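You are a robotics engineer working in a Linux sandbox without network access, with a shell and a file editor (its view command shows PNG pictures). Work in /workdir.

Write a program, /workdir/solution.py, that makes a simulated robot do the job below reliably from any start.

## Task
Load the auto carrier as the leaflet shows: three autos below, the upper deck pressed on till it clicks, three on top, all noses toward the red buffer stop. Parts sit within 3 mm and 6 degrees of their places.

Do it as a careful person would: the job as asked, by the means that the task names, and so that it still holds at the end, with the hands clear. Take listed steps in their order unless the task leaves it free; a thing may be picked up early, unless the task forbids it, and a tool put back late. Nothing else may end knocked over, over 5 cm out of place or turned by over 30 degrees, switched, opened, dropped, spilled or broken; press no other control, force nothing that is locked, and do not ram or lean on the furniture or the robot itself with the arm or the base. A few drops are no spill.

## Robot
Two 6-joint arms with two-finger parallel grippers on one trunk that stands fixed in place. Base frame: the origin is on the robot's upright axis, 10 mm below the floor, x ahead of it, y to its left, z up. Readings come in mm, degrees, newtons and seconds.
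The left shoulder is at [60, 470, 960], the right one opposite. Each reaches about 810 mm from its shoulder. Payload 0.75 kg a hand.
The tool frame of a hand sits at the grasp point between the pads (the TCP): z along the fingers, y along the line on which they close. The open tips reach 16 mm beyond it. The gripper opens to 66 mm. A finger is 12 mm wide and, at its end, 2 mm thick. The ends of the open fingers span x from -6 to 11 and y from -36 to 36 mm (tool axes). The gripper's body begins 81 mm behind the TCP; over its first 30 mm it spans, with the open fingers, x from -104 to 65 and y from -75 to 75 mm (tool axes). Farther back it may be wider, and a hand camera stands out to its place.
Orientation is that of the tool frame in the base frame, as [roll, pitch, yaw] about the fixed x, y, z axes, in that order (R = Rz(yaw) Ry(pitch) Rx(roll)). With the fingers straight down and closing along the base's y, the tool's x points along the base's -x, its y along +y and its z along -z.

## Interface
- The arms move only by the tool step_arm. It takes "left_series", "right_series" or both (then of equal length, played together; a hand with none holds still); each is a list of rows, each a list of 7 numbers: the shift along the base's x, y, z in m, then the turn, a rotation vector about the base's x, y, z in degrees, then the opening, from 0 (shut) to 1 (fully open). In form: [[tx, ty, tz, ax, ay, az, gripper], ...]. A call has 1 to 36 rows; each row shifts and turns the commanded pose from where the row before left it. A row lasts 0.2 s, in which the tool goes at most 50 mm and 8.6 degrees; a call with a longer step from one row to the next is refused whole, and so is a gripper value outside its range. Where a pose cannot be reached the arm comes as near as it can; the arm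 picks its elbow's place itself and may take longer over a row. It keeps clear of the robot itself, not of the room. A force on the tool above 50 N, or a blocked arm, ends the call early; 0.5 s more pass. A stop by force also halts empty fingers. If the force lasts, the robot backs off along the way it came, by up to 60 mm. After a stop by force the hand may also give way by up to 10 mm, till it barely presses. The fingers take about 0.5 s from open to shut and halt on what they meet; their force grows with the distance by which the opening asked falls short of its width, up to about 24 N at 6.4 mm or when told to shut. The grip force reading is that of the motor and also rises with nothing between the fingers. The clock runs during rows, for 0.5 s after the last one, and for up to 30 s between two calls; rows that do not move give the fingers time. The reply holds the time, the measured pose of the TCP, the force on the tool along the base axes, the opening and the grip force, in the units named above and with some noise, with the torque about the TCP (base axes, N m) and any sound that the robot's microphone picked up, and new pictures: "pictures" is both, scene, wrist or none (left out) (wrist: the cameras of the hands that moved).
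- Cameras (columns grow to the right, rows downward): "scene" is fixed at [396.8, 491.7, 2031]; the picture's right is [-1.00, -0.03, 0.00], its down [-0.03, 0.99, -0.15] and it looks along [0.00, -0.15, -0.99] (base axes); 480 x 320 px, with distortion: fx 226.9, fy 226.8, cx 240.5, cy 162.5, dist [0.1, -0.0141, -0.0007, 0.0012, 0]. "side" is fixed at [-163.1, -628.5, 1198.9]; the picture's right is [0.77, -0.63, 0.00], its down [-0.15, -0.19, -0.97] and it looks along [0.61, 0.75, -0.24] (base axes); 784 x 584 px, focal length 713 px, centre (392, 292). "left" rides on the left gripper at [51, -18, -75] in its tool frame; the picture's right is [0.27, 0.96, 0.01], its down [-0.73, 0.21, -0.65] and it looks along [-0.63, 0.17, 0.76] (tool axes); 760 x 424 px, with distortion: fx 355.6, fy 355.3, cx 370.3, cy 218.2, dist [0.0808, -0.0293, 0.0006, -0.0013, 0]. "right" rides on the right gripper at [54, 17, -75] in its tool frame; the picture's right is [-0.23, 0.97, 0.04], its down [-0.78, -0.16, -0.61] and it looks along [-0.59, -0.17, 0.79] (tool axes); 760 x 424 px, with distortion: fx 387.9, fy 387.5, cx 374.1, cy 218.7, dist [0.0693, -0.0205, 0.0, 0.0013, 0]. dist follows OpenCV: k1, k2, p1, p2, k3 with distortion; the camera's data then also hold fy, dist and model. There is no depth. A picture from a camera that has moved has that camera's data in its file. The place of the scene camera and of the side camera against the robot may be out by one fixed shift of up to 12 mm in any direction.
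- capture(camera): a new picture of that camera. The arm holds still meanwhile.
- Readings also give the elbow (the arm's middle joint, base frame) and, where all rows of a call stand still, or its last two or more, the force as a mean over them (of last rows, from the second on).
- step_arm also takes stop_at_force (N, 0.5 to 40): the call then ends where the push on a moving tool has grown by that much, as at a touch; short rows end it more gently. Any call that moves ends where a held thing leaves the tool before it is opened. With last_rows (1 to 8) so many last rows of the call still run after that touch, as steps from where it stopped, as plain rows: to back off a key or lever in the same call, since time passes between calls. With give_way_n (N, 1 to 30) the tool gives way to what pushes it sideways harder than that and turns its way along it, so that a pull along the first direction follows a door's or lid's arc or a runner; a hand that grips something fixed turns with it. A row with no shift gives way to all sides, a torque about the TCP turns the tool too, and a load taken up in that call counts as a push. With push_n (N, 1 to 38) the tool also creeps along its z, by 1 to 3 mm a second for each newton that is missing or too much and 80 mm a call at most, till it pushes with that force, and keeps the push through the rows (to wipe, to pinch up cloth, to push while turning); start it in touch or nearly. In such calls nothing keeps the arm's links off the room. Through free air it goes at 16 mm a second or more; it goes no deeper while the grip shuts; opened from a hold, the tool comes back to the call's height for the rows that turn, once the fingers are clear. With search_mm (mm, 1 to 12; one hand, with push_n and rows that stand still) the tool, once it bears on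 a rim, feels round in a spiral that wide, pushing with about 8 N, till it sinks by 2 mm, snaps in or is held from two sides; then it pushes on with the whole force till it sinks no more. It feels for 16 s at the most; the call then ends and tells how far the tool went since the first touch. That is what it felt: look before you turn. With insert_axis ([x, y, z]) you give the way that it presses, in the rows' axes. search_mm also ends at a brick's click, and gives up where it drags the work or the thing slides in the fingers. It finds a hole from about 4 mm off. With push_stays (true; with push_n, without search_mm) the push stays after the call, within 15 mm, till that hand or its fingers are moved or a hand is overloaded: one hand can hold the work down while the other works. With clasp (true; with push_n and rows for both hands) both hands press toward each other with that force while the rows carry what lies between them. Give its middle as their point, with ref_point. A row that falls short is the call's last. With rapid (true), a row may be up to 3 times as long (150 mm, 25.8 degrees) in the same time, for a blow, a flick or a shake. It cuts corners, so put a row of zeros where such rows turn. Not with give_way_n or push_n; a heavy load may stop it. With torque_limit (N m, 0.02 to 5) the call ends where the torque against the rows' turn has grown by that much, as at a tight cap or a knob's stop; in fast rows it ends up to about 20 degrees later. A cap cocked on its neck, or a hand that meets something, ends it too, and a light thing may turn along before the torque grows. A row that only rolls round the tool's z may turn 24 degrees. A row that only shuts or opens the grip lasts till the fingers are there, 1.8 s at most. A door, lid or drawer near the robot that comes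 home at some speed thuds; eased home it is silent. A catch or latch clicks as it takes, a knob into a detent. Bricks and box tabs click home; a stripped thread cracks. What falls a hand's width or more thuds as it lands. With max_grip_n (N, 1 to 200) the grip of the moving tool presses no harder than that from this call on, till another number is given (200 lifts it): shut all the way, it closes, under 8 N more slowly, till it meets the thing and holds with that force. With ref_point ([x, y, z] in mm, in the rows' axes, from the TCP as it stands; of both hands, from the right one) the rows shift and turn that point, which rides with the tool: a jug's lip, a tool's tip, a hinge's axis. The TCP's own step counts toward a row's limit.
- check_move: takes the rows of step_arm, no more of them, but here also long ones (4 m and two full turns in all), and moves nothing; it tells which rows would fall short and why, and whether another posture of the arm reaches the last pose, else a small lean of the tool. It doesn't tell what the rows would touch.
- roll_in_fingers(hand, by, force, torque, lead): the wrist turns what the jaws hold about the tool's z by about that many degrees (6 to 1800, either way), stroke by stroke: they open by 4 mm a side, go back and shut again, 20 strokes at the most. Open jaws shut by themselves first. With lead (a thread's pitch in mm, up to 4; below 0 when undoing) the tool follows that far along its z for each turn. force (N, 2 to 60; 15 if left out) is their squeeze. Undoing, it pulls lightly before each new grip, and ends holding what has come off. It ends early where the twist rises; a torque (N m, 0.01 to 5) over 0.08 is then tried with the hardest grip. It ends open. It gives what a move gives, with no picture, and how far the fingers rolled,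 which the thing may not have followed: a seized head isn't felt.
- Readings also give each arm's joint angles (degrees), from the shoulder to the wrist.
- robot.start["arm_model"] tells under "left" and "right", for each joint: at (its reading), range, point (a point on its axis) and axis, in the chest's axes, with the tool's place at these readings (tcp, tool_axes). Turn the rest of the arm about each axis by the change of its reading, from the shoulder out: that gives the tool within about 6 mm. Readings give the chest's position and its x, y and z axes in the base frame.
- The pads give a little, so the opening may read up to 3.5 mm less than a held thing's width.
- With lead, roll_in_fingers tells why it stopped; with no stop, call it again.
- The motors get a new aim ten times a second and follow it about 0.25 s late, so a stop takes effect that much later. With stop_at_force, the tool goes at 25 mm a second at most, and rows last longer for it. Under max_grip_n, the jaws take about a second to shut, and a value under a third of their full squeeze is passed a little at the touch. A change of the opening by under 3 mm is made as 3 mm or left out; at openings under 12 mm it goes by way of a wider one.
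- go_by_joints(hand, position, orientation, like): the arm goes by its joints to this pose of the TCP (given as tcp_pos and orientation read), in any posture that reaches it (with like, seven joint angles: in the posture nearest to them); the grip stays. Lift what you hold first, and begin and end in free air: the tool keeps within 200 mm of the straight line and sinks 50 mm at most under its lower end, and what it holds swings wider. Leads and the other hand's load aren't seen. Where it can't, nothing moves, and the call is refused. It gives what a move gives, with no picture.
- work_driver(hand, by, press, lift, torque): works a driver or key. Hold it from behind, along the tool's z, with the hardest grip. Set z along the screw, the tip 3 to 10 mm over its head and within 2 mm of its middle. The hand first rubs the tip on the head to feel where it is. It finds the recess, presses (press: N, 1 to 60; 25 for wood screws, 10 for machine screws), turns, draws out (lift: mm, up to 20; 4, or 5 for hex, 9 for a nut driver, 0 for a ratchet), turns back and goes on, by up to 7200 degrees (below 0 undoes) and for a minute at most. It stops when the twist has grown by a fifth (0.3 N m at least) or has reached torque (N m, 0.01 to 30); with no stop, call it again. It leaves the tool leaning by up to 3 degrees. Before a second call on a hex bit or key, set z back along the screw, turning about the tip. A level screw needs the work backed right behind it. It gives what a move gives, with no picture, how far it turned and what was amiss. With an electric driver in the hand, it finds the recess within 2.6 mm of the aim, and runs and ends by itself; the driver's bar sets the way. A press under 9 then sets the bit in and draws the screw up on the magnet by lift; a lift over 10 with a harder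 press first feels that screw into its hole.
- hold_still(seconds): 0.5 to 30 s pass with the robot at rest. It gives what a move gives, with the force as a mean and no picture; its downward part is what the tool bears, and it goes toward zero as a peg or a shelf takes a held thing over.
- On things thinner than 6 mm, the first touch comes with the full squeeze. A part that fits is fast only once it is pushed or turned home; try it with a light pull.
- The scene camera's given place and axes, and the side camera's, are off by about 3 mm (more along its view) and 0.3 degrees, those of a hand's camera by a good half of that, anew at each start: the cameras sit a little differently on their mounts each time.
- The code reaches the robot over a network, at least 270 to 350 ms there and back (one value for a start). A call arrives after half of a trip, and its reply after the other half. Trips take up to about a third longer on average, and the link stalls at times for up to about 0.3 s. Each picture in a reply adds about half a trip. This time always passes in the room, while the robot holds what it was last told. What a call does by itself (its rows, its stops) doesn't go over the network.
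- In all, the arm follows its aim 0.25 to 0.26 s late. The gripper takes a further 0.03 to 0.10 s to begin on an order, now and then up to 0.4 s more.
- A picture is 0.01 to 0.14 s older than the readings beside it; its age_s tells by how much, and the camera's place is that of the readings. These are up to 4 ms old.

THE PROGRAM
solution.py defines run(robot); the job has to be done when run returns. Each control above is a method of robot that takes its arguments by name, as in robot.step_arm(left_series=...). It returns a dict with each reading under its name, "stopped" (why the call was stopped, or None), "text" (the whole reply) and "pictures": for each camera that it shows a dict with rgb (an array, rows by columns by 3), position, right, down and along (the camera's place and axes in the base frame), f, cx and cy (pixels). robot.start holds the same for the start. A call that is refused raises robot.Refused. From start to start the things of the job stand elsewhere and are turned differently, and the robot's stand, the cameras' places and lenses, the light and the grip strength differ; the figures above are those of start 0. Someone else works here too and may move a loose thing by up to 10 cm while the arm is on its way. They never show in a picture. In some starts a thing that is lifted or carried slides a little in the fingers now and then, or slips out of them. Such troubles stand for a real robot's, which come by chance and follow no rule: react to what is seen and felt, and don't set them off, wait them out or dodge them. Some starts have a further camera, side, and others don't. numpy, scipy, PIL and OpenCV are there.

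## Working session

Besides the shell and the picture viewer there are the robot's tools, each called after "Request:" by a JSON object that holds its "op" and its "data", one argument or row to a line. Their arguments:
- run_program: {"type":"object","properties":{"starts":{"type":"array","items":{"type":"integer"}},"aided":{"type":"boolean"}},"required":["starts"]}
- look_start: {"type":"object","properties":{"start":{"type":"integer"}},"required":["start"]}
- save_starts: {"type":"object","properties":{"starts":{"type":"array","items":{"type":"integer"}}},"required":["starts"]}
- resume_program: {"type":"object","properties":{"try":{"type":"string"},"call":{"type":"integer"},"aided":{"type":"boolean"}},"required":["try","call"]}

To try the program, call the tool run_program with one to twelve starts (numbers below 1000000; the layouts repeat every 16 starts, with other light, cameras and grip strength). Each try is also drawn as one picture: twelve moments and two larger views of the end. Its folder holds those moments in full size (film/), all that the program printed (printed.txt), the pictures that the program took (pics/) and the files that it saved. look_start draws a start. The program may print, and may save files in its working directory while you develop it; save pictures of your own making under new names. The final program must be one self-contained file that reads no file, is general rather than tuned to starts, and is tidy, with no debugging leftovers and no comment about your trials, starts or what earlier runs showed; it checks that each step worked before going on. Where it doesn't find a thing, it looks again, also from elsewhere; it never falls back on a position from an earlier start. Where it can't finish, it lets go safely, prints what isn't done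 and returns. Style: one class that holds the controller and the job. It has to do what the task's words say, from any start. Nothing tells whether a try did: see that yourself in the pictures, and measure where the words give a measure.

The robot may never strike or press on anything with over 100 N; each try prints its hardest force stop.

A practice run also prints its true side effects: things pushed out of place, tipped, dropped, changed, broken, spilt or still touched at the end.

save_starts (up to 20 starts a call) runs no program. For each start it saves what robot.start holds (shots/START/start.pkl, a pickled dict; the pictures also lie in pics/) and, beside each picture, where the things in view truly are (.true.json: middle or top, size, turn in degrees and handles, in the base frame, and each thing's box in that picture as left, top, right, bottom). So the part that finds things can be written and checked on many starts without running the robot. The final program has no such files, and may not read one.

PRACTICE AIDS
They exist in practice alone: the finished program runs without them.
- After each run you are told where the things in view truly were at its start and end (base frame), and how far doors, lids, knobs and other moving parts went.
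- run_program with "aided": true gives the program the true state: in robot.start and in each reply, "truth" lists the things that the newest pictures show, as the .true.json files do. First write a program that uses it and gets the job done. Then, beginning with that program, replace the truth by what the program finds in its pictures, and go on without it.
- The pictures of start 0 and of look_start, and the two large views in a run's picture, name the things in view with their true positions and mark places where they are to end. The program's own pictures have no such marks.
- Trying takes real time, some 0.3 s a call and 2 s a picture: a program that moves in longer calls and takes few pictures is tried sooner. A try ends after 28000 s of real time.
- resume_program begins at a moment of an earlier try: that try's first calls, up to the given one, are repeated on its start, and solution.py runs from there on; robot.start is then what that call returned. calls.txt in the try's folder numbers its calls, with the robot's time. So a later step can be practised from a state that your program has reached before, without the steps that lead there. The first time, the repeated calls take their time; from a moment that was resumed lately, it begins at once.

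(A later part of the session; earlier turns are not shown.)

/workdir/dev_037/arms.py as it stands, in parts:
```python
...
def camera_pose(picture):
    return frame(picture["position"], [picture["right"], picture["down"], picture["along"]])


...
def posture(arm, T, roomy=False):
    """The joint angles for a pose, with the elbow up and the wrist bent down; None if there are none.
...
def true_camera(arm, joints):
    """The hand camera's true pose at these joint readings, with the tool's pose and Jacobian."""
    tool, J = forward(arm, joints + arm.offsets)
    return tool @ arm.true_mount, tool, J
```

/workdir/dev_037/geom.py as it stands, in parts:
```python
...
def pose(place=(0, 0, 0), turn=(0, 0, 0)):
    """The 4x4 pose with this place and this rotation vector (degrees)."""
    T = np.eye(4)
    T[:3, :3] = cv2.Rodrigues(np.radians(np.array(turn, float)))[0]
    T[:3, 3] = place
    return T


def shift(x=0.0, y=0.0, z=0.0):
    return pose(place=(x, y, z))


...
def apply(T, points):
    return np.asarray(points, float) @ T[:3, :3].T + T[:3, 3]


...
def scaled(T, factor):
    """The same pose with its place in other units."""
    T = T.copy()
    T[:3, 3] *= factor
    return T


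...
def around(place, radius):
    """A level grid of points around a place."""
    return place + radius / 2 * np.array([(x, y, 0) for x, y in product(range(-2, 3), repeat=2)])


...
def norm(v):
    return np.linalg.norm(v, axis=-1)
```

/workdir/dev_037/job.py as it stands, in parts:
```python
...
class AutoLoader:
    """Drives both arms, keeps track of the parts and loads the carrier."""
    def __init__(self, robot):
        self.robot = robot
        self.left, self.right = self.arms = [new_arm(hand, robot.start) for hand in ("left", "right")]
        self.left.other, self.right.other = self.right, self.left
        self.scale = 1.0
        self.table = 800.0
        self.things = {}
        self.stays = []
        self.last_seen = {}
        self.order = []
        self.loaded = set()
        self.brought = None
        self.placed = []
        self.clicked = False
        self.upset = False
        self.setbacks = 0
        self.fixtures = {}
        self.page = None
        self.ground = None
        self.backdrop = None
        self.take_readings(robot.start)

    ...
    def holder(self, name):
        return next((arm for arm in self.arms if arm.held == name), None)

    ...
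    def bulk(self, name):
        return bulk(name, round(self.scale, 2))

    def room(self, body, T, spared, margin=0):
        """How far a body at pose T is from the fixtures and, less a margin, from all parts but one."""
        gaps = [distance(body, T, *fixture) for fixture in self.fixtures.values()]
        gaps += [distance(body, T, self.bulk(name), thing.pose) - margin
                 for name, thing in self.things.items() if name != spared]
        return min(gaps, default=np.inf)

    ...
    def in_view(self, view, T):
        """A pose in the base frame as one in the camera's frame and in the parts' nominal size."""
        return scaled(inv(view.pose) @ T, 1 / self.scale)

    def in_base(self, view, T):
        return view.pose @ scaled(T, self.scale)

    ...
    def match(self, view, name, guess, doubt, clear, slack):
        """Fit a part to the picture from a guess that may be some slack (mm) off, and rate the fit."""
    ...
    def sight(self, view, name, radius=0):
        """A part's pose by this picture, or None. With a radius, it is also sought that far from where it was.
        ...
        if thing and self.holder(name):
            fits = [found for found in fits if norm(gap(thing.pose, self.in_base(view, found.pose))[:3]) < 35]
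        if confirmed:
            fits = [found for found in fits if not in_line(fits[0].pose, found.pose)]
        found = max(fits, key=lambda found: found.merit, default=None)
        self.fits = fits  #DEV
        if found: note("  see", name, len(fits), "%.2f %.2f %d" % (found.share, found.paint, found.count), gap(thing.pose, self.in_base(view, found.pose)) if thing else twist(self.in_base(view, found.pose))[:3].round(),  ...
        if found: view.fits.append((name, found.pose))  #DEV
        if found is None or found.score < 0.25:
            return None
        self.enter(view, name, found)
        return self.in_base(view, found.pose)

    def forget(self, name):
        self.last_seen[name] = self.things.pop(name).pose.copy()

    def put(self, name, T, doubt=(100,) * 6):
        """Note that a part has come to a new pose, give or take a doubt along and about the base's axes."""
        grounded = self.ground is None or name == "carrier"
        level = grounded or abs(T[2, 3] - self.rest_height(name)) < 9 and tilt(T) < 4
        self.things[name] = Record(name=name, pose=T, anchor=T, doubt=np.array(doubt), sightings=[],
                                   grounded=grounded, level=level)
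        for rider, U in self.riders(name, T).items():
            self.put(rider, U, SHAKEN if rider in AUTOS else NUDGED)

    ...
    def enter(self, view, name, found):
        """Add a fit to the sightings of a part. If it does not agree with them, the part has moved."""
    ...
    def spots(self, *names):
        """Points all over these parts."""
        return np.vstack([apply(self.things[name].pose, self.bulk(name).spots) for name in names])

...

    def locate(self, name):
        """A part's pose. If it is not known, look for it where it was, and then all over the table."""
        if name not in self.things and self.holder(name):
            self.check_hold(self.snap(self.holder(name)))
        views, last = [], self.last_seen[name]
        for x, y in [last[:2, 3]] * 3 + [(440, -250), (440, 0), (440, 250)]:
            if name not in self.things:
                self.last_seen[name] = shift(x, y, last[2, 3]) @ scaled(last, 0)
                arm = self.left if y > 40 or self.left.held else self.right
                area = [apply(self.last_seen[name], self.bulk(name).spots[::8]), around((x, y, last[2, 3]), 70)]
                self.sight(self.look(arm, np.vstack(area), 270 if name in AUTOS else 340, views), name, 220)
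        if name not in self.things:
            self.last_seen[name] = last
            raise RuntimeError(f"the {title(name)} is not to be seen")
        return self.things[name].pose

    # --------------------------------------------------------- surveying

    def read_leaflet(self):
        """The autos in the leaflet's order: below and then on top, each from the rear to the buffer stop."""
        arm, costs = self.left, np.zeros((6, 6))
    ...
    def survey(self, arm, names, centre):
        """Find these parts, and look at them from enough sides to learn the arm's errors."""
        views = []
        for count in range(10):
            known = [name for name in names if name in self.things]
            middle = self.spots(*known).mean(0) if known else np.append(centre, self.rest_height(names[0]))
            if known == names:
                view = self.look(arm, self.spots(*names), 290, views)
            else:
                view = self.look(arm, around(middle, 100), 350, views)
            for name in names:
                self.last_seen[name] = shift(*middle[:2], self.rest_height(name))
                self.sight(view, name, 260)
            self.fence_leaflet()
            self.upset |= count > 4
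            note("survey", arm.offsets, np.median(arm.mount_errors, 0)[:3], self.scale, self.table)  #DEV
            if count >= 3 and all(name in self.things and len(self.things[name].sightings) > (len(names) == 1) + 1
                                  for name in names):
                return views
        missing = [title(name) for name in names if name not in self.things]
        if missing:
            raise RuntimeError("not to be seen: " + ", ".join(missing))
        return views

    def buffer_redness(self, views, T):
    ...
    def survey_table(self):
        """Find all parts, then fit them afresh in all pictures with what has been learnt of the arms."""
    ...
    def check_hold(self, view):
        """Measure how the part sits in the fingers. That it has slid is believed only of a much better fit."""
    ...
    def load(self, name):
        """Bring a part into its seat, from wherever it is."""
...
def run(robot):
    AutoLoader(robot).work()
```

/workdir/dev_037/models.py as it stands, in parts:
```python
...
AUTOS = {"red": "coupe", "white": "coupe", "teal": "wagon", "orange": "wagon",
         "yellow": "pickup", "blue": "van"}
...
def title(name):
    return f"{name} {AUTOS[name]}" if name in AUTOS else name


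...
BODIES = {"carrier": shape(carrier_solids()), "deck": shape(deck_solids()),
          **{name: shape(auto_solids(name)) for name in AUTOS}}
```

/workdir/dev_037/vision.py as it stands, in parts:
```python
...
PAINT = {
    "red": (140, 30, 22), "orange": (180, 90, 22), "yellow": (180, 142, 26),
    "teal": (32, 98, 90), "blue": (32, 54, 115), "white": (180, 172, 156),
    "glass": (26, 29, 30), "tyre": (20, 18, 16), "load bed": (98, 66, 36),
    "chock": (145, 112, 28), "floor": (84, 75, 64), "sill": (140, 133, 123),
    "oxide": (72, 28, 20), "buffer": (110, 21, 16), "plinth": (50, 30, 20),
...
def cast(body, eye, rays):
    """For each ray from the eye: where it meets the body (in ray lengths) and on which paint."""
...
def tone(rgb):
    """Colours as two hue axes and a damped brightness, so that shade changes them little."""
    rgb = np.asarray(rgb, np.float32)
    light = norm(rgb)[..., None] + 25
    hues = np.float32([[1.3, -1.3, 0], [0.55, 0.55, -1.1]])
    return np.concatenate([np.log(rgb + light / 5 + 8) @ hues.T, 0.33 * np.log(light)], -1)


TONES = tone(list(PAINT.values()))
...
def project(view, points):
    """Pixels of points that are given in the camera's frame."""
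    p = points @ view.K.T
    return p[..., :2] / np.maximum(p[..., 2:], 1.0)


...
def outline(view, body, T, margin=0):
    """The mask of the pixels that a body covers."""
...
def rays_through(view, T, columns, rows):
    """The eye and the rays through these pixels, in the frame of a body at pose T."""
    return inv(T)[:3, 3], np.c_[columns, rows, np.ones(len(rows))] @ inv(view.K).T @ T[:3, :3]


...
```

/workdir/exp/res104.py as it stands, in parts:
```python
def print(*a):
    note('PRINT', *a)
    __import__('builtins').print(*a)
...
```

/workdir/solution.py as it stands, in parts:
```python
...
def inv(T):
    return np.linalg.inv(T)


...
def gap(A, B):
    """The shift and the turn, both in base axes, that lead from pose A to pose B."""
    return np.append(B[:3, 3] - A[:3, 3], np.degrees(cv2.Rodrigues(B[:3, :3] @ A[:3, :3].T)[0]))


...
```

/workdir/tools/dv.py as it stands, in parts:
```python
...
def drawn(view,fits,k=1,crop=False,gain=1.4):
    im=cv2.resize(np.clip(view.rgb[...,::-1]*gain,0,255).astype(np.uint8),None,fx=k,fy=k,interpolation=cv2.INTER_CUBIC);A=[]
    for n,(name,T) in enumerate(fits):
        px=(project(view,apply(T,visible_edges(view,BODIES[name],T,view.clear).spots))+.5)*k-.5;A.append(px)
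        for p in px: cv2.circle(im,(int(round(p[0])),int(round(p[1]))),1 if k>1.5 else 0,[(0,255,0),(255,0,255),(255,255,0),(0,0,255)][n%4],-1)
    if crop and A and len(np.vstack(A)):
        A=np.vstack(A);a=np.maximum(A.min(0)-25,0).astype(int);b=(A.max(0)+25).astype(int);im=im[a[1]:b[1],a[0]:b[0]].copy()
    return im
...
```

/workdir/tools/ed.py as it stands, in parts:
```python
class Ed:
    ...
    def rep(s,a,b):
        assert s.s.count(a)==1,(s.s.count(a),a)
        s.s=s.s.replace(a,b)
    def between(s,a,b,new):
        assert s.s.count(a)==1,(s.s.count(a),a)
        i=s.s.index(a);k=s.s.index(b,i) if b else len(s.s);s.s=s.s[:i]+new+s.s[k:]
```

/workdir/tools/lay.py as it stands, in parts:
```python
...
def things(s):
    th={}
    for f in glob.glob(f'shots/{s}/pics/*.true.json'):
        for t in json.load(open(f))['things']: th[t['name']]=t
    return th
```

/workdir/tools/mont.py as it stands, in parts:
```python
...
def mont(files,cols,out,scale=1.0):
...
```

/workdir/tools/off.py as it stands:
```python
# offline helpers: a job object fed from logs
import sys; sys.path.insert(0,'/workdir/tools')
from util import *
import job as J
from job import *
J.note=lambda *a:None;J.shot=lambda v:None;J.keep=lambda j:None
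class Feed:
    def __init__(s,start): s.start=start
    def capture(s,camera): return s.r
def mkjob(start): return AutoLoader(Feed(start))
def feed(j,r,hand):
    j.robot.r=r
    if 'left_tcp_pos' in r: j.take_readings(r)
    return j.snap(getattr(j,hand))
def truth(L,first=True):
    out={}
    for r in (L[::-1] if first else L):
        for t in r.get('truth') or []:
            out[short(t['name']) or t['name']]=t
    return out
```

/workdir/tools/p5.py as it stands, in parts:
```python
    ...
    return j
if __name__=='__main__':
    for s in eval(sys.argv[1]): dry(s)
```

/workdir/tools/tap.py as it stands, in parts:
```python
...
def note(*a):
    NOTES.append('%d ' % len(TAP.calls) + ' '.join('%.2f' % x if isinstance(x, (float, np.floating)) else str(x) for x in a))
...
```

View /workdir/view/a.png

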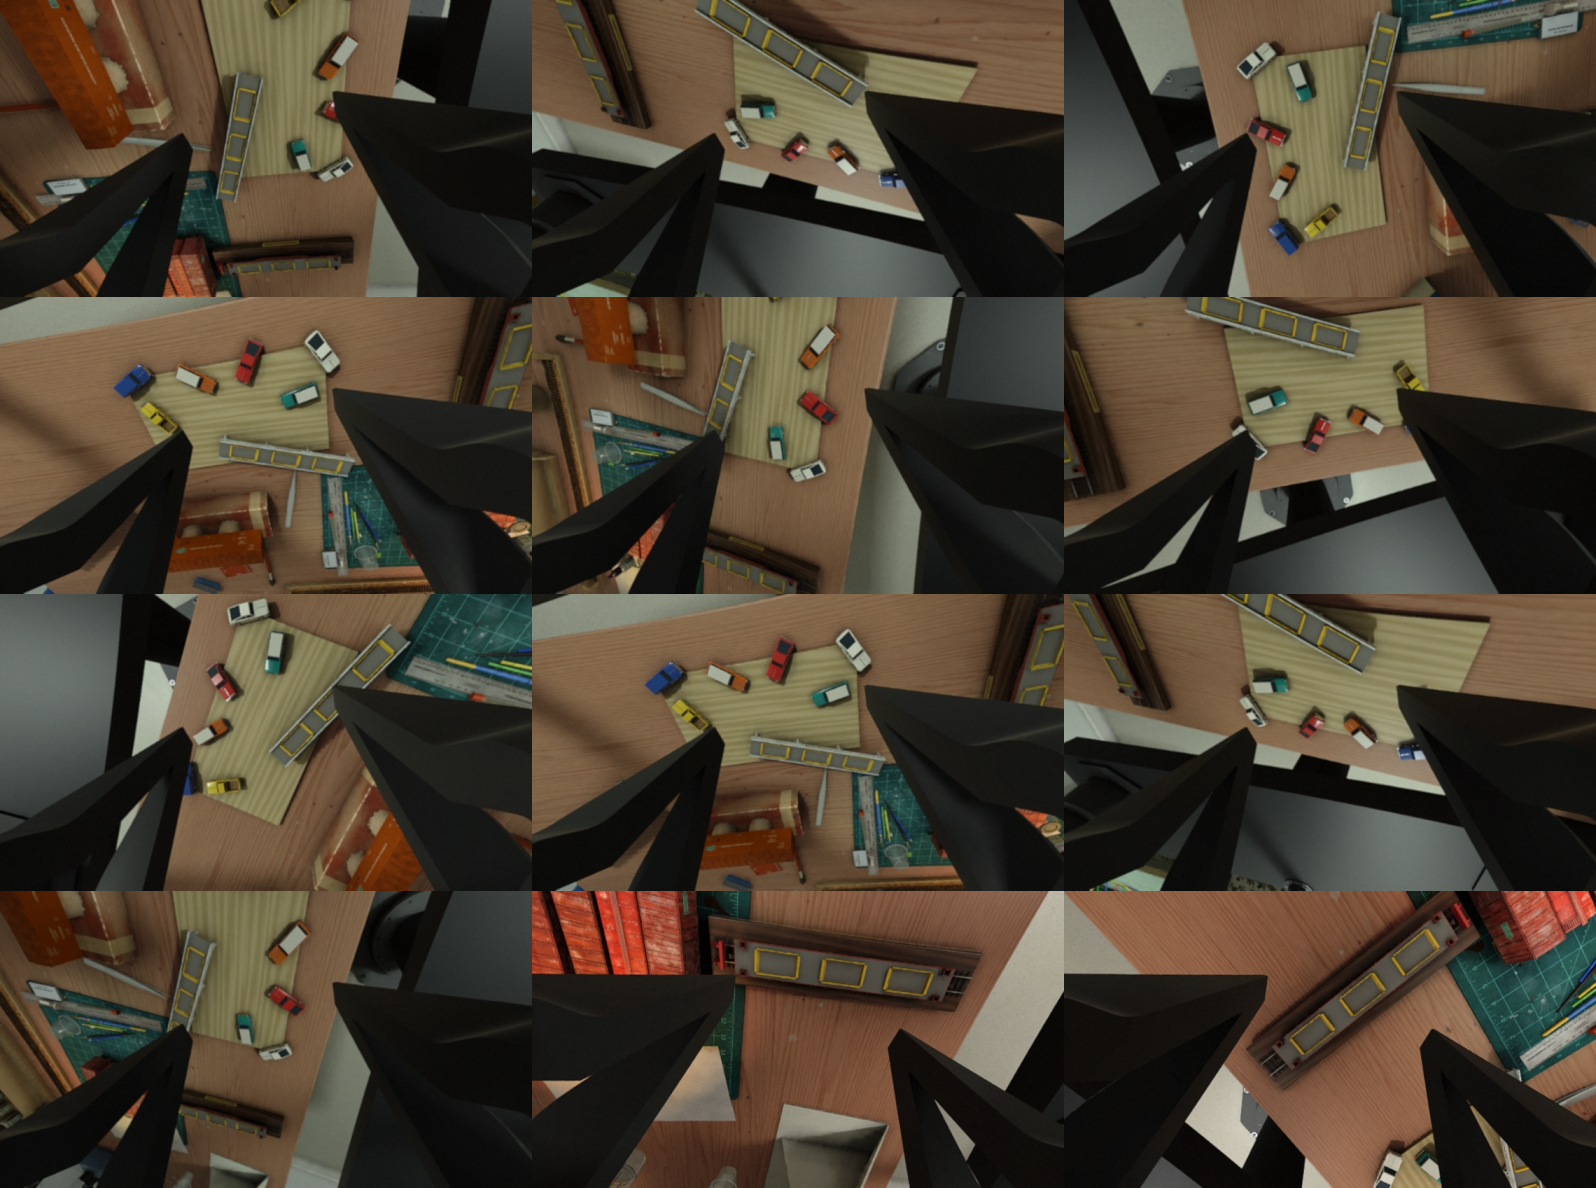

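```bash
cd /workdir && cat dev/vision.py
```

```text
from geom import *
# ---- BEGIN
# ---------------------------------------------------------------- shapes

PAINT = {
    "red": (140, 30, 22), "orange": (180, 90, 22), "yellow": (180, 142, 26),
    "teal": (32, 98, 90), "blue": (32, 54, 115), "white": (180, 172, 156),
    "glass": (26, 29, 30), "tyre": (20, 18, 16), "load bed": (98, 66, 36),
    "chock": (145, 112, 28), "floor": (84, 75, 64), "sill": (140, 133, 123),
    "oxide": (72, 28, 20), "buffer": (110, 21, 16), "plinth": (50, 30, 20),
}


def slab(x, y, half_length, half_width, bottom, top):
    """The corners of an upright box."""
    return [(x + a * half_length, y + b * half_width, z) for a in (1, -1) for b in (1, -1) for z in (bottom, top)]


def across(*points):
    """These corners together with their mirror images on the other flank."""
    return [(x, side * y, z) for x, y, z in points for side in (1, -1)]


def shape(solids):
    """A body made of convex solids, each given as (paint, corners)."""
    planes, first, spots, ways = [], [], [], []
    for _, corners in solids:
        hull = ConvexHull(corners)
        first.append(len(planes))
        planes.extend(np.unique(hull.equations.round(5), axis=0))
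        for i, k in np.ndindex(hull.neighbors.shape):
            j = hull.neighbors[i, k]
            if i < j and hull.equations[i, :3] @ hull.equations[j, :3] < 0.999:
                a, b = hull.points[np.delete(hull.simplices[i], k)]
                length = norm(b - a)
                count = int(min(length / 1.4, 4 * np.sqrt(length)))
                spots += [a + (b - a) * (n + 0.5) / count for n in range(count)]
                ways += [(b - a) / length] * count
    return Record(solids=[np.array(c, float) for _, c in solids],
                  paints=np.array([list(PAINT).index(p) for p, _ in solids]),
                  planes=np.array(planes), first=np.array(first),
                  spots=np.array(spots), ways=np.array(ways))


def lying(body, side):
    """A body's pose, rolled over by the angle side, in a level frame on the ground under its middle."""
    _, y, z = apply(turn(x=side), body.spots).T
    return shift(0, -(y.min() + y.max()) / 2, -z.min() if side else 0) @ turn(x=side)


def cast(body, eye, rays):
    """For each ray from the eye: where it meets the body (in ray lengths) and on which paint."""
    room = -(body.planes[:, :3] @ eye + body.planes[:, 3]).astype(np.float32)
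    slope = body.planes[:, :3].astype(np.float32) @ rays.T.astype(np.float32)
    reach = room[:, None] / (slope + 1e-12)
    depth, paint = np.full(len(rays), np.inf), np.full(len(rays), -1)
    for a, b, colour in zip(body.first, [*body.first[1:], None], body.paints):
        enter = np.where(slope[a:b] < 0, reach[a:b], -np.inf).max(0)
        leave = np.where(slope[a:b] < 0, np.inf, reach[a:b]).min(0)
        hit = (enter < leave) & (enter < depth) & (enter > 0)
        depth[hit], paint[hit] = enter[hit], colour
    return depth, paint


# -------------------------------------------------------------- pictures

def tone(rgb):
    """Colours as two hue axes and a damped brightness, so that shade changes them little."""
    rgb = np.asarray(rgb, np.float32)
    light = norm(rgb)[..., None] + 25
    hues = np.float32([[1.3, -1.3, 0], [0.55, 0.55, -1.1]])
    return np.concatenate([np.log(rgb + light / 5 + 8) @ hues.T, 0.33 * np.log(light)], -1)


TONES = tone(list(PAINT.values()))
STRESS = np.float32([1, 1, 1.7])


def likeness(tones, paint):
    """How much these tones look like a paint, from 0 to 1. Strong and dark hues vary the most."""
    aim = TONES[paint]
    spread = 0.13 + 0.2 * norm(aim[:2]) + max(1.6 - aim[2], 0)
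    return np.exp(-0.5 * np.square((tones - aim) / np.float32([spread, spread, 0.14])).sum(-1))


def develop(picture):
    """A picture freed of lens distortion, with its lens matrix."""
    K = np.array([[picture["f"], 0, picture["cx"] - 0.5],
                  [0, picture.get("fy", picture["f"]), picture["cy"] - 0.5], [0, 0, 1]])
    rgb = np.asarray(picture["rgb"], np.float32)
    size = rgb.shape[1::-1]
    lens = np.array(picture.get("dist", np.zeros(5)), float)
    u, v = cv2.initUndistortRectifyMap(K, lens, None, K, size, cv2.CV_32F)
    rgb = cv2.remap(rgb, u, v, cv2.INTER_LINEAR, borderMode=cv2.BORDER_REPLICATE)
    clear = (u > 1) & (v > 1) & (u < size[0] - 2) & (v < size[1] - 2)
    return Record(rgb=rgb, smooth=cv2.GaussianBlur(rgb, (3, 3), 0.7), K=K, clear=clear.astype(np.uint8))


def project(view, points):
    """Pixels of points that are given in the camera's frame."""
    p = points @ view.K.T
    return p[..., :2] / np.maximum(p[..., 2:], 1.0)


def sample(image, pixels):
    """The image's values at these pixels (rows by columns by 2); zero outside it."""
    return cv2.remap(image, pixels.astype(np.float32), None, cv2.INTER_LINEAR)


def outline(view, body, T, margin=0):
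    """The mask of the pixels that a body covers."""
    mask = np.zeros(view.clear.shape, np.uint8)
    for corners in body.solids:
        pixels = np.clip(project(view, apply(T, corners)), -2e4, 2e4)
        cv2.fillConvexPoly(mask, cv2.convexHull(pixels.round().astype(np.int32)), 1)
    return cv2.dilate(mask, np.ones((2 * margin + 1,) * 2, np.uint8))


def showing(view, body, T):
    """What part of a body lies in the picture and is not hidden by the fingers."""
    return sample(view.clear, project(view, apply(T, body.spots))[None]).mean()


def visible_edges(view, body, T, clear):
    """The body's edge points at which one paint meets another, or the background, in this view."""
    spots = apply(T, body.spots)
    keep = (spots[:, 2] > 10) & (sample(clear, project(view, spots)[None])[0] > 0)
    spots, ways = body.spots[keep], body.ways[keep]
    eye = inv(T)[:3, 3]
    rays = spots - eye
    aside = np.cross(rays, ways)
    facing = norm(aside) / norm(rays)
    aside *= (0.6 / view.K[0, 0] / np.maximum(facing, 1e-6))[:, None]
    depth, paint = cast(body, eye, np.r_[rays - aside, rays + aside])
    depth, paint = depth.reshape(2, -1), paint.reshape(2, -1)
    behind = (1 - depth.min(0)) * norm(rays)
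    good = (paint[0] != paint[1]) & (np.abs(behind) < 2.0) & (facing > 0.25)
    return Record(spots=spots[good], ways=ways[good], paints=paint[:, good])


def edge_matches(view, edges, T, clear, reach):
    """Across each edge point: where the picture has edges, and how well their colours suit it."""
    spots = apply(T, edges.spots)
    pixels = project(view, spots)
    along = project(view, apply(T, edges.spots + edges.ways)) - pixels
    weight = np.minimum(norm(along) / 2, 1)
    along /= norm(along)[:, None]
    normal = np.c_[-along[:, 1], along[:, 0]]
    steps = np.arange(-reach - 2, reach + 2.1, 0.5)
    lines = pixels[:, None] + steps[:, None] * normal[:, None]
    rgb = sum(sample(view.rgb, lines + k * along[:, None]) for k in (-1.2, 0, 1.2)) / 3
    seen = sample(clear, lines) > 0
    slope = norm(rgb[:, 4:] + rgb[:, 3:-1] - rgb[:, 1:-3] - rgb[:, :-4])
    low, mid, high = slope[:, 1:-3], slope[:, 2:-2], slope[:, 3:-1]
    peak = (mid > low) & (mid >= high) & (mid > 10) & seen[:, :-8] & seen[:, 8:]
    offset = steps[4:-4] + 0.25 * (high - low) / np.maximum(2 * mid - low - high, 1e-3) * peak
    tones = tone(rgb)
    known = edges.paints >= 0
    apart = norm(tones - TONES[edges.paints][:, :, None])
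    both = known.all(0)
    apart = np.where(both[:, None], apart, np.minimum(apart, 1.0) * known[:, :, None])
    contrast = np.where(both, norm(TONES[edges.paints[0]] - TONES[edges.paints[1]]), 0.25)
    side = (apart[0] - apart[1]) / contrast[:, None]
    sharp = mid / np.maximum(cv2.dilate(slope, np.ones((1, 9)))[:, 2:-2], 1)
    suit = np.clip(side[:, 8:] - side[:, :-8], 0, 1) * peak * sharp
    pull = normal @ view.K[:2, :2] / spots[:, 2:]
    pull = np.c_[pull, -(pull * spots[:, :2]).sum(1) / spots[:, 2]] @ T[:3, :3]
    jacobian = np.c_[pull, np.radians(np.cross(edges.spots, pull))]
    return Record(offset=offset, suit=suit, weight=weight, jacobian=jacobian)


def fit(view, body, guess, doubt, clear, reaches):
    """Lay a body's edges on the picture's, near a guessed pose in the camera's frame.

    doubt gives how far off the guess may be, along and about the body's axes. The result has
    the pose, the share of the visible edges that were met, and the information on the pose.
    """
    T, prior = guess, np.diag(1 / np.square(doubt, dtype=float))
    for reach in reaches:
        edges = visible_edges(view, body, T, clear)
        if len(edges.spots) < 12:
            return Record(pose=T, share=0.0, count=0, info=np.zeros((6, 6)))
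        match = edge_matches(view, edges, T, clear, reach)
        J, drift, step = match.jacobian, twist(inv(guess) @ T), np.zeros(6)
        for width in np.geomspace(reach / 2, max(reach / 6, 0.6), 8):
            miss = match.offset - (J @ step)[:, None]
            votes = match.suit ** 2 * np.exp(-0.5 * (miss / width) ** 2)
            total = votes.sum(1)
            aim = (votes * match.offset).sum(1) / (total + 1e-9)
            weight = match.weight * total / (total + 0.15) / (1 + width ** 2)
            info = J.T @ (J * weight[:, None])
            step = np.linalg.solve(info + prior, J.T @ (weight * aim) - prior @ drift)
        T = T @ pose(step[:3], step[3:])
    miss = match.offset - (J @ step)[:, None]
    met = (np.minimum(2 * match.suit, 1) * np.exp(-0.5 * miss ** 2)).max(1)
    return Record(pose=T, share=np.average(met, weights=match.weight), count=met @ match.weight, info=info)


def rays_through(view, T, columns, rows):
    """The eye and the rays through these pixels, in the frame of a body at pose T."""
    return inv(T)[:3, 3], np.c_[columns, rows, np.ones(len(rows))] @ inv(view.K).T @ T[:3, :3]


def agreement(view, body, T, clear):
    """How well the picture has the body's paints where they belong, from 0 to 1. Its first paint counts most."""
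    rows, columns = np.nonzero(outline(view, body, T) & clear)
    if len(rows) < 50:
        return 0.0
    some = np.random.default_rng(0).integers(len(rows), size=600)
    paints = cast(body, *rays_through(view, T, columns[some], rows[some]))[1]
    tones, paints = tone(view.smooth[rows[some], columns[some]])[paints >= 0], paints[paints >= 0]
    if not len(paints):
        return 0.0
    tones -= np.clip(np.median(tones - TONES[paints], 0), (-0.06, -0.12, -0.25), (0.06, 0.12, 0.1))
    kinds, counts = np.unique(paints, return_counts=True)
    likes = np.array([likeness(tones[paints == paint], paint).mean() for paint in kinds])
    counts[kinds == body.paints[0]] += len(paints) // 3
    return np.prod((likes + 0.02) ** (counts / counts.sum()))


def camouflage(view, body, T):
    """How much the picture has the body's first paint all around it as well, from 0 to 1."""
    ring = (outline(view, body, T, 9) - outline(view, body, T, 3)) & view.clear
    return likeness(tone(view.smooth[ring > 0]), body.paints[0]).sum() / (ring.sum() + 1)


def plan_view(view, centre, radius, cell):
    """A square grid of points in a level plane, and their pixels."""
    steps = np.arange(-radius, radius, cell)
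    grid = centre + np.stack(np.meshgrid(steps, steps, [0]), -1)[:, :, 0]
    return grid, project(view, apply(inv(view.pose), grid))


def likely_poses(view, body, centre, radius, scale, count, side):
    """The poses around a centre at which the picture's paints and edges lie most as a body's do.

    The body stands upright, or lies rolled over by the angle side.
    """
    half = np.abs(body.spots).max(0)
    cell, pitch = (1.8, 12) if half[0] < 60 else (3.0, 3)
    size = 2 * int(norm(half) / cell) + 3
    steps = (np.arange(2 * size) - size + 0.5) * cell / 2
    x, y = np.meshgrid(steps, steps)
    rest = lying(body, side)
    near = np.abs(y) < norm(half[1:])
    depth, paints = cast(body, apply(inv(rest), (0, 0, 1e4)),
                         np.c_[x[near], y[near], np.full(near.sum(), -1e4)] @ rest[:3, :3])
    top = scale * 1e4 * (1 - np.percentile(depth[paints >= 0], 30))
    grid, pixels = plan_view(view, centre + (0, 0, top), radius, scale * cell / 2)
    tones, seen = tone(sample(view.smooth, pixels)), cv2.erode(sample(view.clear, pixels), np.ones((3, 3)))
    kinds, counts = np.unique(paints[paints >= 0], return_counts=True)
    stencils = np.zeros((*x.shape, len(kinds)), np.float32)
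    stencils[near] = paints[:, None] == kinds
    likes = np.dstack([likeness(tones, paint) - 0.25 for paint in kinds])
    layers = cv2.split(halved(np.dstack([likes, grain(tones * STRESS * 14)]) * seen[..., None]))
    yaws, scores = np.arange(0, 360, pitch), []
    for yaw in yaws:
        turned = cv2.warpAffine(stencils, cv2.getRotationMatrix2D((size - 0.5,) * 2, -float(yaw), 1), x.shape)
        lines = grain(3 * turned)
        pattern = halved(np.dstack([turned / np.sqrt(counts) / np.sqrt(counts).sum(),
                                    0.4 * lines / np.square(lines).sum()]))
        scores.append(sum(cv2.filter2D(layer, -1, part, borderType=cv2.BORDER_CONSTANT)
                          for layer, part in zip(layers, cv2.split(pattern))))
    score, best, places = np.max(scores, 0), np.argmax(scores, 0), halved(grid) - (0, 0, top)
    poses, least = [], max(0.5 * score.max(), 0.05)
    while len(poses) < count and score.max() > least:
        at = np.unravel_index(score.argmax(), score.shape)
        poses.append(pose(places[at], (0, 0, yaws[best[at]])) @ scaled(rest, scale))
        score[norm(places - places[at]) < 15] = 0
    return poses


def grain(image):
    """Where an image has edges, the cosine and sine of twice their direction."""
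    x, y = np.atleast_3d(cv2.Sobel(image, -1, 1, 0) / 4, cv2.Sobel(image, -1, 0, 1) / 4)
    field = np.dstack([(x * x - y * y).sum(2), 2 * (x * y).sum(2)]) / (1 + (x * x + y * y).sum(2, keepdims=True))
    return cv2.GaussianBlur(field, (0, 0), 0.8)


def halved(image):
    return cv2.resize(image, None, fx=0.5, fy=0.5, interpolation=cv2.INTER_AREA)
```

```bash
cd /workdir && cat tools/util.py | head -60; cat runs/037_start126/pics/030_right.json; ls shots | head -100 | tr '\n' ' '; grep -l "pics/" tools/*.py; cat dev/models.py | head -60
```

```text
import sys,time,json,os,pickle,re,glob
sys.path[:0]=['/workdir/tools','/workdir/dev']
from models import *
from logs import load
from mont import mont
from lay import things
np.set_printoptions(suppress=True,precision=2,linewidth=220)
def short(n): return {'auto carrier':'carrier','upper deck':'deck'}.get(n, n.split()[0] if n.split()[0] in AUTOS and ' model ' in n else None)
def true_pose(t,s):
    n=short(t['name'])
    return shift(*t['centre'][:2],t['centre'][2]+{'carrier':12.5,'deck':-13}.get(n,-8.2)*s)@turn(z=t['yaw'])
def cam_pose(c):
    T=np.eye(4);T[:3,:3]=Rotation.from_matrix(np.c_[c['right'],c['down'],c['along']]).as_matrix();T[:3,3]=c['position'];return T
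def toolT(r,h):
    T=np.eye(4);T[:3,:3]=Rotation.from_euler('xyz',r[h+'_orientation'],degrees=True).as_matrix();T[:3,3]=r[h+'_tcp_pos'];return T
def draw(view,res,k=2,crop=True,gain=1.4):
    im=cv2.resize(np.clip(view.rgb[...,::-1]*gain,0,255).astype(np.uint8),None,fx=k,fy=k,interpolation=cv2.INTER_CUBIC)
    A=[]
    for r in (res if isinstance(res,list) else [res]):
        if not hasattr(r,'dbg'): continue
        e,m,aim,w,st,met=r.dbg
        px=(project(view,apply(r.pose,e.spots))+.5)*k-.5;A.append(px)
        for p,g in zip(px,met): cv2.circle(im,(int(round(p[0])),int(round(p[1]))),1 if k>1 else 0,(0,255,0) if g>.5 else (255,0,255),-1)
    if crop and A:
        A=np.vstack(A);a=np.maximum(A.min(0)-15,0).astype(int);b=(A.max(0)+15).astype(int);im=im[a[1]:b[1],a[0]:b[0]].copy()
    return im
def label(im,t):
    im=np.ascontiguousarray(im)
    for k,l in enumerate(str(t).split('\n')):
        cv2.putText(im,l,(4,16+16*k),0,.5,(0,0,0),3);cv2.putText(im,l,(4,16+16*k),0,.5,(255,255,255),1)
    return im
{"position": [367.6, -52.5, 1171.7], "right": [0.9473, -0.3031, 0.1039], "down": [-0.315, -0.9405, 0.1279], "along": [0.059, -0.1539, -0.9863], "f": 333.8, "cx": 373.6, "cy": 204.7, "fy": 333.6, "dist": [0.092, -0.0144, -0.0009, 0.0007, 0], "model": "radial", "age_s": 0.044}0 1 10 11 12 13 14 15 16 17 18 19 2 20 21 22 23 24 25 26 27 28 29 3 30 31 4 5 6 7 8 9 93 tools/lay.py
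tools/m1.py
tools/summ.py
from vision import *
# ---- BEGIN
# ------------------------------------------- the parts, at nominal size

AUTOS = {"red": "coupe", "white": "coupe", "teal": "wagon", "orange": "wagon",
         "yellow": "pickup", "blue": "van"}
BAYS = (-72, 0, 72)
DECK_FLOOR = 22.5


def title(name):
    return f"{name} {AUTOS[name]}" if name in AUTOS else name


def bay_solids(z):
    """The chocks and rails of three bays on a floor at this height."""
    solids = []
    for x in BAYS:
        for side in (1, -1):
            chock = [(19.4, 0), (21.4, 2.3), (24.0, 2.3), (24.0, 0)]
            rail = [(11.4, 0), (13.1, 3.5), (12.6, 0)]
            solids += [("chock", across(*[(x + side * a, 11.5, z + h) for a, h in chock])),
                       ("chock", [(x + end * 21.6, side * y, z + h) for end in (1, -1) for y, h in rail])]
    return solids


def carrier_solids():
    """The carrier on its plinth: origin in the middle of its floor, x toward the buffer stop."""
    solids = [("plinth", slab(0, 0, 150, 34.8, -32.0, -19.1)), ("floor", slab(0, 0, 117.1, 17.0, -1, 0)),
              ("oxide", slab(0, 0, 118.1, 18.3, -5.0, -0.7)), ("buffer", slab(131.3, 0, 1.7, 14.0, -6.8, 1.4))]
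    for side in (1, -1):
        strut = [(131.0, 2.6), (133.0, 2.6), (145.5, -13.2), (133.0, -13.2)]
        solids.append(("buffer", [(x, side * y, z) for y in (7.4, 10.1) for x, z in strut]))
        solids += [("oxide", slab(end * 108, side * 14.4, 3.4, 3.4, 0, 4.2)) for end in (1, -1)]
    return solids + bay_solids(0)


def deck_solids():
    """The upper deck: origin under its middle, level with its feet. The sills are dark on the inside."""
    solids = [("floor", slab(0, 0, 113.9, 15.35, DECK_FLOOR - 1, DECK_FLOOR))]
    for side in (1, -1):
        solids += [("sill", slab(0, side * 16.3, 113.9, 0.95, 16.9, 25.7)),
                   ("floor", slab(0, side * 15.3, 113.9, 0.05, DECK_FLOOR, 25.7))]
        solids += [("sill", slab(x, side * 14.4, 1.4, 1.4, 0.0, 20)) for x in (-108, -36, 36, 108)]
    return solids + bay_solids(DECK_FLOOR)


def auto_solids(paint):
    """An auto: origin on the ground between its wheels, x toward its nose."""
    kind = AUTOS[paint]
    back, roof_back, roof_front, front, top = {
        "coupe": (-25.0, -9.3, 4.2, 9.0, 16.1), "wagon": (-26.5, -24.6, 6.1, 10.8, 16.3),
        "pickup": (-4.3, -3.9, 7.2, 11.0, 15.7), "van": (-27.1, -25.8, 6.5, 11.0, 16.1)}[kind]
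    flank, belt, roof = 10.8, 8.5, 8.7
    low, waist = 3.1, 11.6

    def section(x, height):
        return (x, flank, low), (x, flank, 8.3), (x, belt, height)

    def window(corners, inward):
```

Request:
{"op": "save_starts", "data": {
  "starts": [126]
}}

```text
shots/126: start.pkl, pics/000_scene.true.json, pics/000_right.true.json, pics/000_left.true.json, pics/000_side.true.json
```

```bash
cd /workdir && cat > tools/sv2.py <<'E'
# sv2.py RUN : replay the survey of an unaided try from its saved pictures (needs shots/N/start.pkl)
import sys; sys.path.insert(0,'/workdir/tools')
from off import *
def pictures(run):
    for f in sorted(glob.glob(f'/workdir/runs/{run}/pics/*.png')):
        n,h=os.path.basename(f)[:-4].split('_')
        if int(n) and h in('left','right'):
            d=json.load(open(f[:-4]+'.json'));d['rgb']=cv2.imread(f)[...,::-1].copy();yield int(n),h,d
class Replayed(AutoLoader):
    def drive(s,*a,**k): pass
    def look(s,arm,points,away,taken):
        taken.append(s.snap(arm));return taken[-1]
    def snap(s,arm):
        n,h,d=next(p for p in s.pics if p[1]==arm.hand);J.note('PIC',n,h)
        s.robot.r={'pictures':{h:d}};q=posture(arm,camera_pose(d)@inv(arm.mount))
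        if q is not None: arm.joints=q
        v=super().snap(arm);v.n=n;s.views.append(v);return v
def replayed(run):
    j=Replayed(Feed(pickle.load(open(f'/workdir/shots/{run.split("start")[1]}/start.pkl','rb'))));j.pics=pictures(run);j.views=[]
    try:
        j.order=j.read_leaflet();j.survey_table();j.ok=True
    except (RuntimeError,StopIteration) as e: print(run,'FAIL',repr(e));j.ok=False
    return j
if __name__=='__main__':
    J.note=print;j=replayed(sys.argv[1]);del j.pics;pickle.dump(j.__dict__,open('/tmp/sv2.pkl','wb'))
E
python3 tools/sv2.py 037_start126 2>&1 | cut -c1-130 | grep -v "deck\|teal\|blue\|red\|white"
```

```text
PIC 3 left
leaflet [0 3 4 5 1 2] 30.984075116507142 38.43127456711916
PIC 6 left
leaflet [0 3 4 5 1 2] 54.28659478888039 73.99331739803071
PIC 10 left
  see carrier 15 0.71 0.84 341 [487. 236. 842.] 
survey [-1.    0.02 -0.03  2.87  0.06 -0.7 ] [ 1.22  0.11 -1.59] 1.000958010772061 800.3350328945363
PIC 13 left
  see carrier 3 0.64 0.82 602 [-3.46 -1.49 -0.97  2.19 -0.83 -0.41] 
survey [-1.55 -0.24  0.18  4.42 -0.11 -0.25] [ 1.22  0.11 -1.6 ] 0.9770743386280739 804.4202876517605
PIC 16 left
  see carrier 3 0.67 0.82 602 [-1.05  1.73 -0.64  4.5  -1.29 -0.18] 
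survey [-1.7  -0.08  0.16  4.86 -0.27  0.38] [ 1.22  0.11 -1.6 ] 0.9723730095169205 803.5919296431819
PIC 19 left
  see carrier 3 0.65 0.77 570 [ 0.09 -0.94  1.09 -1.16  0.24 -0.03] 
survey [-1.67 -0.38  0.52  4.78 -0.15  0.12] [ 1.22  0.11 -1.6 ] 0.9706247182200598 805.140032948
PIC 23 right
  see orange 8 0.87 0.60 246 [ 313. -143.  811.] 
  see yellow 4 0.35 0.27 70 [ 316. -144.  814.] 
survey [-0.02  0.09 -0.34  0.06  0.88 -0.1 ] [ 0.97 -1.35  1.71] 0.9702707164954332 804.1759392181344
PIC 26 right
  see orange 10 0.62 0.48 145 [-4.15 -0.37 -3.11  1.49  0.96 -0.21] 
survey [-0.   -0.32  0.95 -0.03 -0.54 -2.77] [ 0.98 -1.36  1.76] 0.960311883660543 806.2720456479768
PIC 30 right
  see orange 2 0.82 0.61 182 [-0.15 -0.18  0.41  1.5   0.03 -0.88] 
  see yellow 2 0.36 0.48 55 [ 361. -229.  814.] 
survey [ 0.33  0.25 -0.24 -0.97  0.18 -2.67] [ 1.   -1.36  1.75] 0.9507073139813372 808.0773483153108
PIC 33 right
  see orange 2 0.83 0.65 204 [ 0.61 -0.23 -1.09 -0.15 -1.02 -0.6 ] 
  see yellow 8 0.45 0.51 77 [ 361. -231.  811.] 
survey [ 0.32  0.28 -0.41 -0.92  0.41 -2.61] [ 1.   -1.35  1.75] 0.9505744621000856 808.4916619010878
PIC 36 right
  see orange 2 0.84 0.61 237 [-1.18  0.15 -0.41 -0.74  0.   -0.69] 
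  see yellow 6 0.35 0.30 55 [ 317. -151.  818.] 
survey [ 0.37  0.11 -0.22 -1.04  0.51 -2.56] [ 1.   -1.35  1.75] 0.9498790869996921 808.8512733985673
PIC 39 right
  see orange 2 0.83 0.61 177 [-1.04  0.52  0.23  1.37  1.26 -0.5 ] 
  see yellow 7 0.39 0.54 37 [ 358. -232.  809.] 
survey [ 0.38  0.02  0.11 -1.05  0.24 -2.55] [ 1.   -1.35  1.73] 0.9496522106644186 807.9020005004784
PIC 42 right
  see orange 22 0.78 0.59 154 [ 0.55 -0.83 -0.57 -0.29  0.22 -0.18] 
  see yellow 14 0.31 0.49 37 [ 360. -231.  815.] 
survey [ 0.38 -0.01  0.25 -1.08  0.16 -2.52] [ 1.   -1.34  1.71] 0.9493629918357953 807.55965752718
PIC 45 right
  see orange 2 0.83 0.61 203 [ 0.98  0.29  0.28  0.03 -1.43 -0.04] 
  see yellow 12 0.44 0.54 77 [ 360. -233.  810.] 
survey [ 0.38  0.08  0.2  -1.05  0.15 -2.47] [ 1.   -1.34  1.71] 0.9492150344234347 807.2773237403256
PIC 48 right
  see orange 20 0.72 0.52 186 [-1.79  0.68 -1.3   0.76  1.43  1.21] 
  see yellow 8 0.33 0.21 57 [ 318. -151.  812.] 
survey [ 0.39  0.06  0.19 -1.06  0.17 -2.47] [ 1.   -1.34  1.71] 0.9491855926357334 807.5365801127151
PIC 51 right
  see orange 2 0.85 0.65 266 [-0.45 -0.51 -1.38  0.26 -0.22  0.06] 
  see yellow 10 0.31 0.19 55 [ 319. -152.  811.] 
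survey [ 0.39  0.36 -0.09 -1.07  0.18 -2.45] [ 1.   -1.34  1.71] 0.9506905177557605 805.8190644007574
037_start126 FAIL RuntimeError('not to be seen: yellow pickup')
```

```bash
cd /workdir && cat > /tmp/y.py <<'E'
import sys; sys.path.insert(0,'/workdir/tools')
from sv2 import *
from dv import drawn
j=AutoLoader.__new__(AutoLoader);j.__dict__.update(pickle.load(open('/tmp/sv2.pkl','rb')))
ims=[]
for v in j.views:
    if v.n not in (30,33,42,45): continue
    v.pose=true_camera(v.arm,v.joints)[0]
    T=pose((360,-231,812),(0,0,-156))
    f=j.match(v,'yellow',T,(6,6,6,4,4,8),v.clear,5);print(v.n,f.share,f.paint,f.count,gap(T,j.in_base(v,f.pose)))
    ims+=[drawn(v,[('yellow',f.pose)],6,True,1.8)]
    for name,U in [('yellow',f.pose)]+[(n,j.in_view(v,j.things[n].pose)) for n in ('deck','orange','white')]:
        body=BODIES[name];rows,cols=np.nonzero(outline(v,body,U)&v.clear)
        if len(rows)<50: continue
        p=cast(body,*rays_through(v,U,cols,rows))[1]
        for k in np.unique(p[p>=0]):
            if (p==k).sum()>80: rgb=np.median(v.smooth[rows[p==k],cols[p==k]],0);print('   ',name,list(PAINT)[k],rgb.round(),tone(rgb)-TONES[k])
    px=project(v,apply(inv(v.pose),np.array([[400,-200,810.]]))).astype(int)[0];b=np.median(v.smooth[px[1]-5:px[1]+5,px[0]-5:px[0]+5].reshape(-1,3),0);print('    board',b.round(),tone(b)-TONES[2])
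mont(ims,4,'view/a.png')
E
python3 /tmp/y.py
```

```text
30 0.37588734250382316 0.49965637207588215 54.92342048764906 [-0.91  0.33  0.3   0.78  0.68  2.61]
    yellow yellow [143. 132.  40.] [-0.15 -0.25 -0.04]
    yellow load bed [85. 69. 36.] [-0.17 -0.03 -0.02]
    deck chock [117. 104.  45.] [-0.14 -0.3  -0.04]
    deck floor [84. 86. 73.] [-0.11 -0.04  0.02]
    deck sill [123. 126. 113.] [-0.07 -0.   -0.03]
    orange orange [123.  70.  29.] [-0.13 -0.25 -0.1 ]
    orange white [159. 166. 148.] [-0.08 -0.02 -0.02]
    orange glass [52. 33. 18.] [0.43 0.53 0.06]
    white white [149. 153. 136.] [-0.07 -0.01 -0.04]
    white glass [43. 49. 45.] [-0.03  0.06  0.11]
    board [133. 126.  87.] [-0.18 -0.75 -0.04]
33 0.44086004950702723 0.5198519100117872 76.70741202235591 [ 0.22 -0.33 -1.03  1.63  3.18  0.75]
    yellow yellow [147. 134.  38.] [-0.14 -0.22 -0.04]
    yellow load bed [85. 69. 34.] [-0.17  0.   -0.02]
    deck chock [123. 112.  53.] [-0.16 -0.37 -0.02]
    deck floor [91. 92. 78.] [-0.11 -0.04  0.04]
    deck sill [132. 135. 120.] [-0.07  0.   -0.01]
    orange orange [130.  77.  35.] [-0.16 -0.3  -0.08]
    orange white [169. 175. 157.] [-0.08 -0.02 -0.  ]
    orange glass [87. 63. 41.] [0.36 0.45 0.21]
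    white white [163. 168. 149.] [-0.07 -0.01 -0.02]
    white glass [42. 51. 49.] [-0.08  0.01  0.12]
    board [138. 132.  91.] [-0.18 -0.75 -0.03]
42 0.3147075058361663 0.47389204665542306 37.2739887213128 [0.46 0.4  0.64 0.13 0.45 3.17]
    yellow yellow [145. 134.  43.] [-0.15 -0.28 -0.04]
    yellow load bed [89. 73. 40.] [-0.18 -0.06 -0.  ]
    deck chock [121. 108.  45.] [-0.13 -0.29 -0.03]
    deck floor [87. 88. 76.] [-0.12 -0.05  0.03]
    deck sill [128. 131. 118.] [-0.07 -0.01 -0.01]
    orange orange [130.  73.  30.] [-0.11 -0.25 -0.08]
    orange white [166. 173. 156.] [-0.08 -0.03 -0.01]
    orange glass [45. 32. 18.] [0.35 0.48 0.04]
    white white [153. 158. 140.] [-0.07 -0.01 -0.04]
    white glass [49. 54. 50.] [0.   0.08 0.14]
    board [137. 131.  92.] [-0.18 -0.76 -0.03]
45 0.44710990180328647 0.5480507540447116 77.48868088339012 [ 0.61 -0.5  -1.39  1.47  2.11  1.04]
    yellow yellow [144. 131.  38.] [-0.14 -0.23 -0.05]
    yellow load bed [83. 68. 33.] [-0.18  0.   -0.03]
    deck chock [118. 108.  52.] [-0.16 -0.38 -0.03]
    deck floor [88. 89. 76.] [-0.11 -0.04  0.03]
    deck sill [128. 132. 117.] [-0.07  0.   -0.01]
    orange orange [127.  75.  33.] [-0.15 -0.3  -0.08]
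    orange white [164. 171. 153.] [-0.08 -0.02 -0.01]
    orange glass [86. 63. 41.] [0.36 0.44 0.21]
    white white [160. 165. 146.] [-0.07 -0.01 -0.02]
    white glass [45. 54. 49.] [-0.07  0.06  0.13]
    board [135. 127.  88.] [-0.18 -0.75 -0.03]
```

View /workdir/view/a.png

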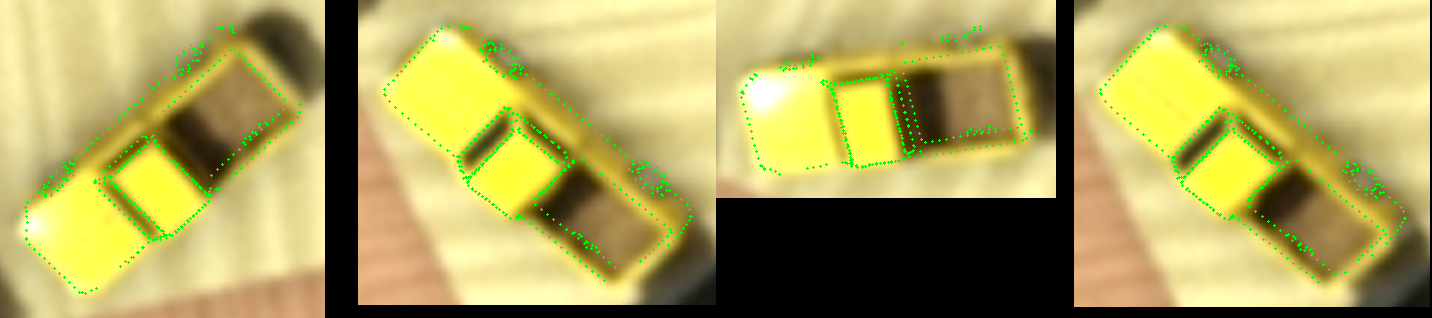

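```bash
cd /workdir && cat > /tmp/e.py <<'E'
import sys; sys.path.insert(0,'tools')
from ed import Ed
with Ed('dev/job.py') as e:
    e.rep("""        self.last_seen = {}
""","""        self.last_seen = {}
        self.hunches = []
""")
    e.rep("""        if found is None or found.score < 0.25:
            return None
        self.enter(view, name, found)
        return self.in_base(view, found.pose)
""","""        if found is None or found.score < 0.25:
            self.hunches += [Record(name=name, score=weak.score, pose=self.in_base(view, weak.pose))
                             for weak in fits if weak.score > 0.11]
            return None
        self.hunches = [hunch for hunch in self.hunches if hunch.name != name]
        self.enter(view, name, found)
        return self.in_base(view, found.pose)

    def next_hunch(self, names):
        \"\"\"The free place, not yet looked into, where one of these parts fitted best without being believed.\"\"\"
        for best in sorted(self.hunches, key=lambda hunch: -hunch.score):
            if best.name in names and self.room(self.bulk(best.name), best.pose, best.name) > -5:
                self.hunches = [hunch for hunch in self.hunches if norm(gap(best.pose, hunch.pose)[:2]) > 25]
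                return best.pose[:3, 3]
        return None
""")
    e.between("    def locate(self, name):","        if name not in self.things:\n            self.last_seen[name] = last",'''    def locate(self, name):
        """A part's pose. If it is not known, look for it where it was, and then all over the table.

        Whatever looks a little like it gets a closer look.
        """
        def seek(x, y, spread, away):
            self.last_seen[name] = shift(x, y, last[2, 3]) @ scaled(last, 0)
            arm = self.left if y > 40 or self.left.held else self.right
            area = [apply(self.last_seen[name], self.bulk(name).spots[::8]), around((x, y, last[2, 3]), spread)]
            self.sight(self.look(arm, np.vstack(area), away + 70 * (name not in AUTOS), views), name, 220)

        if name not in self.things and self.holder(name):
            self.check_hold(self.snap(self.holder(name)))
        views, last = [], self.last_seen[name]
        for place in [last[:2, 3]] * 3 + [(440, -250), (440, 0), (440, 250)]:
            if name not in self.things:
                seek(*place, 70, 270)
            if name not in self.things and (hunch := self.next_hunch([name])) is not None:
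                seek(*hunch[:2], 25, 250 if self.ground is None else 200)
''')
    e.rep("""                view = self.look(arm, self.spots(*names), 290, views)
            else:
""","""                view = self.look(arm, self.spots(*names), 290, views)
            elif count > 1 and (hunch := self.next_hunch(names - self.things.keys())) is not None:
                view = self.look(arm, around(hunch, 30), 250, views)
            else:
""")
    e.rep("""        missing = [title(name) for name in names if name not in self.things]
        if missing:
            raise RuntimeError("not to be seen: " + ", ".join(missing))
        return views
""","""        for name in names:
            self.locate(name)
        return views
""")
E
python3 /tmp/e.py && python3 tools/build.py dev exp/all.py && python3 -c "import solution; print(['a','b']-{'a':1}.keys())"; grep -n "def around" -A5 dev/geom.py
```

```text
{'b'}
103:def around(place, radius):
104-    """A level grid of points around a place."""
105-    return place + radius / 2 * np.array([(x, y, 0) for x, y in product(range(-2, 3), repeat=2)])
106-
107-
108-def amended(record, **changes):
```

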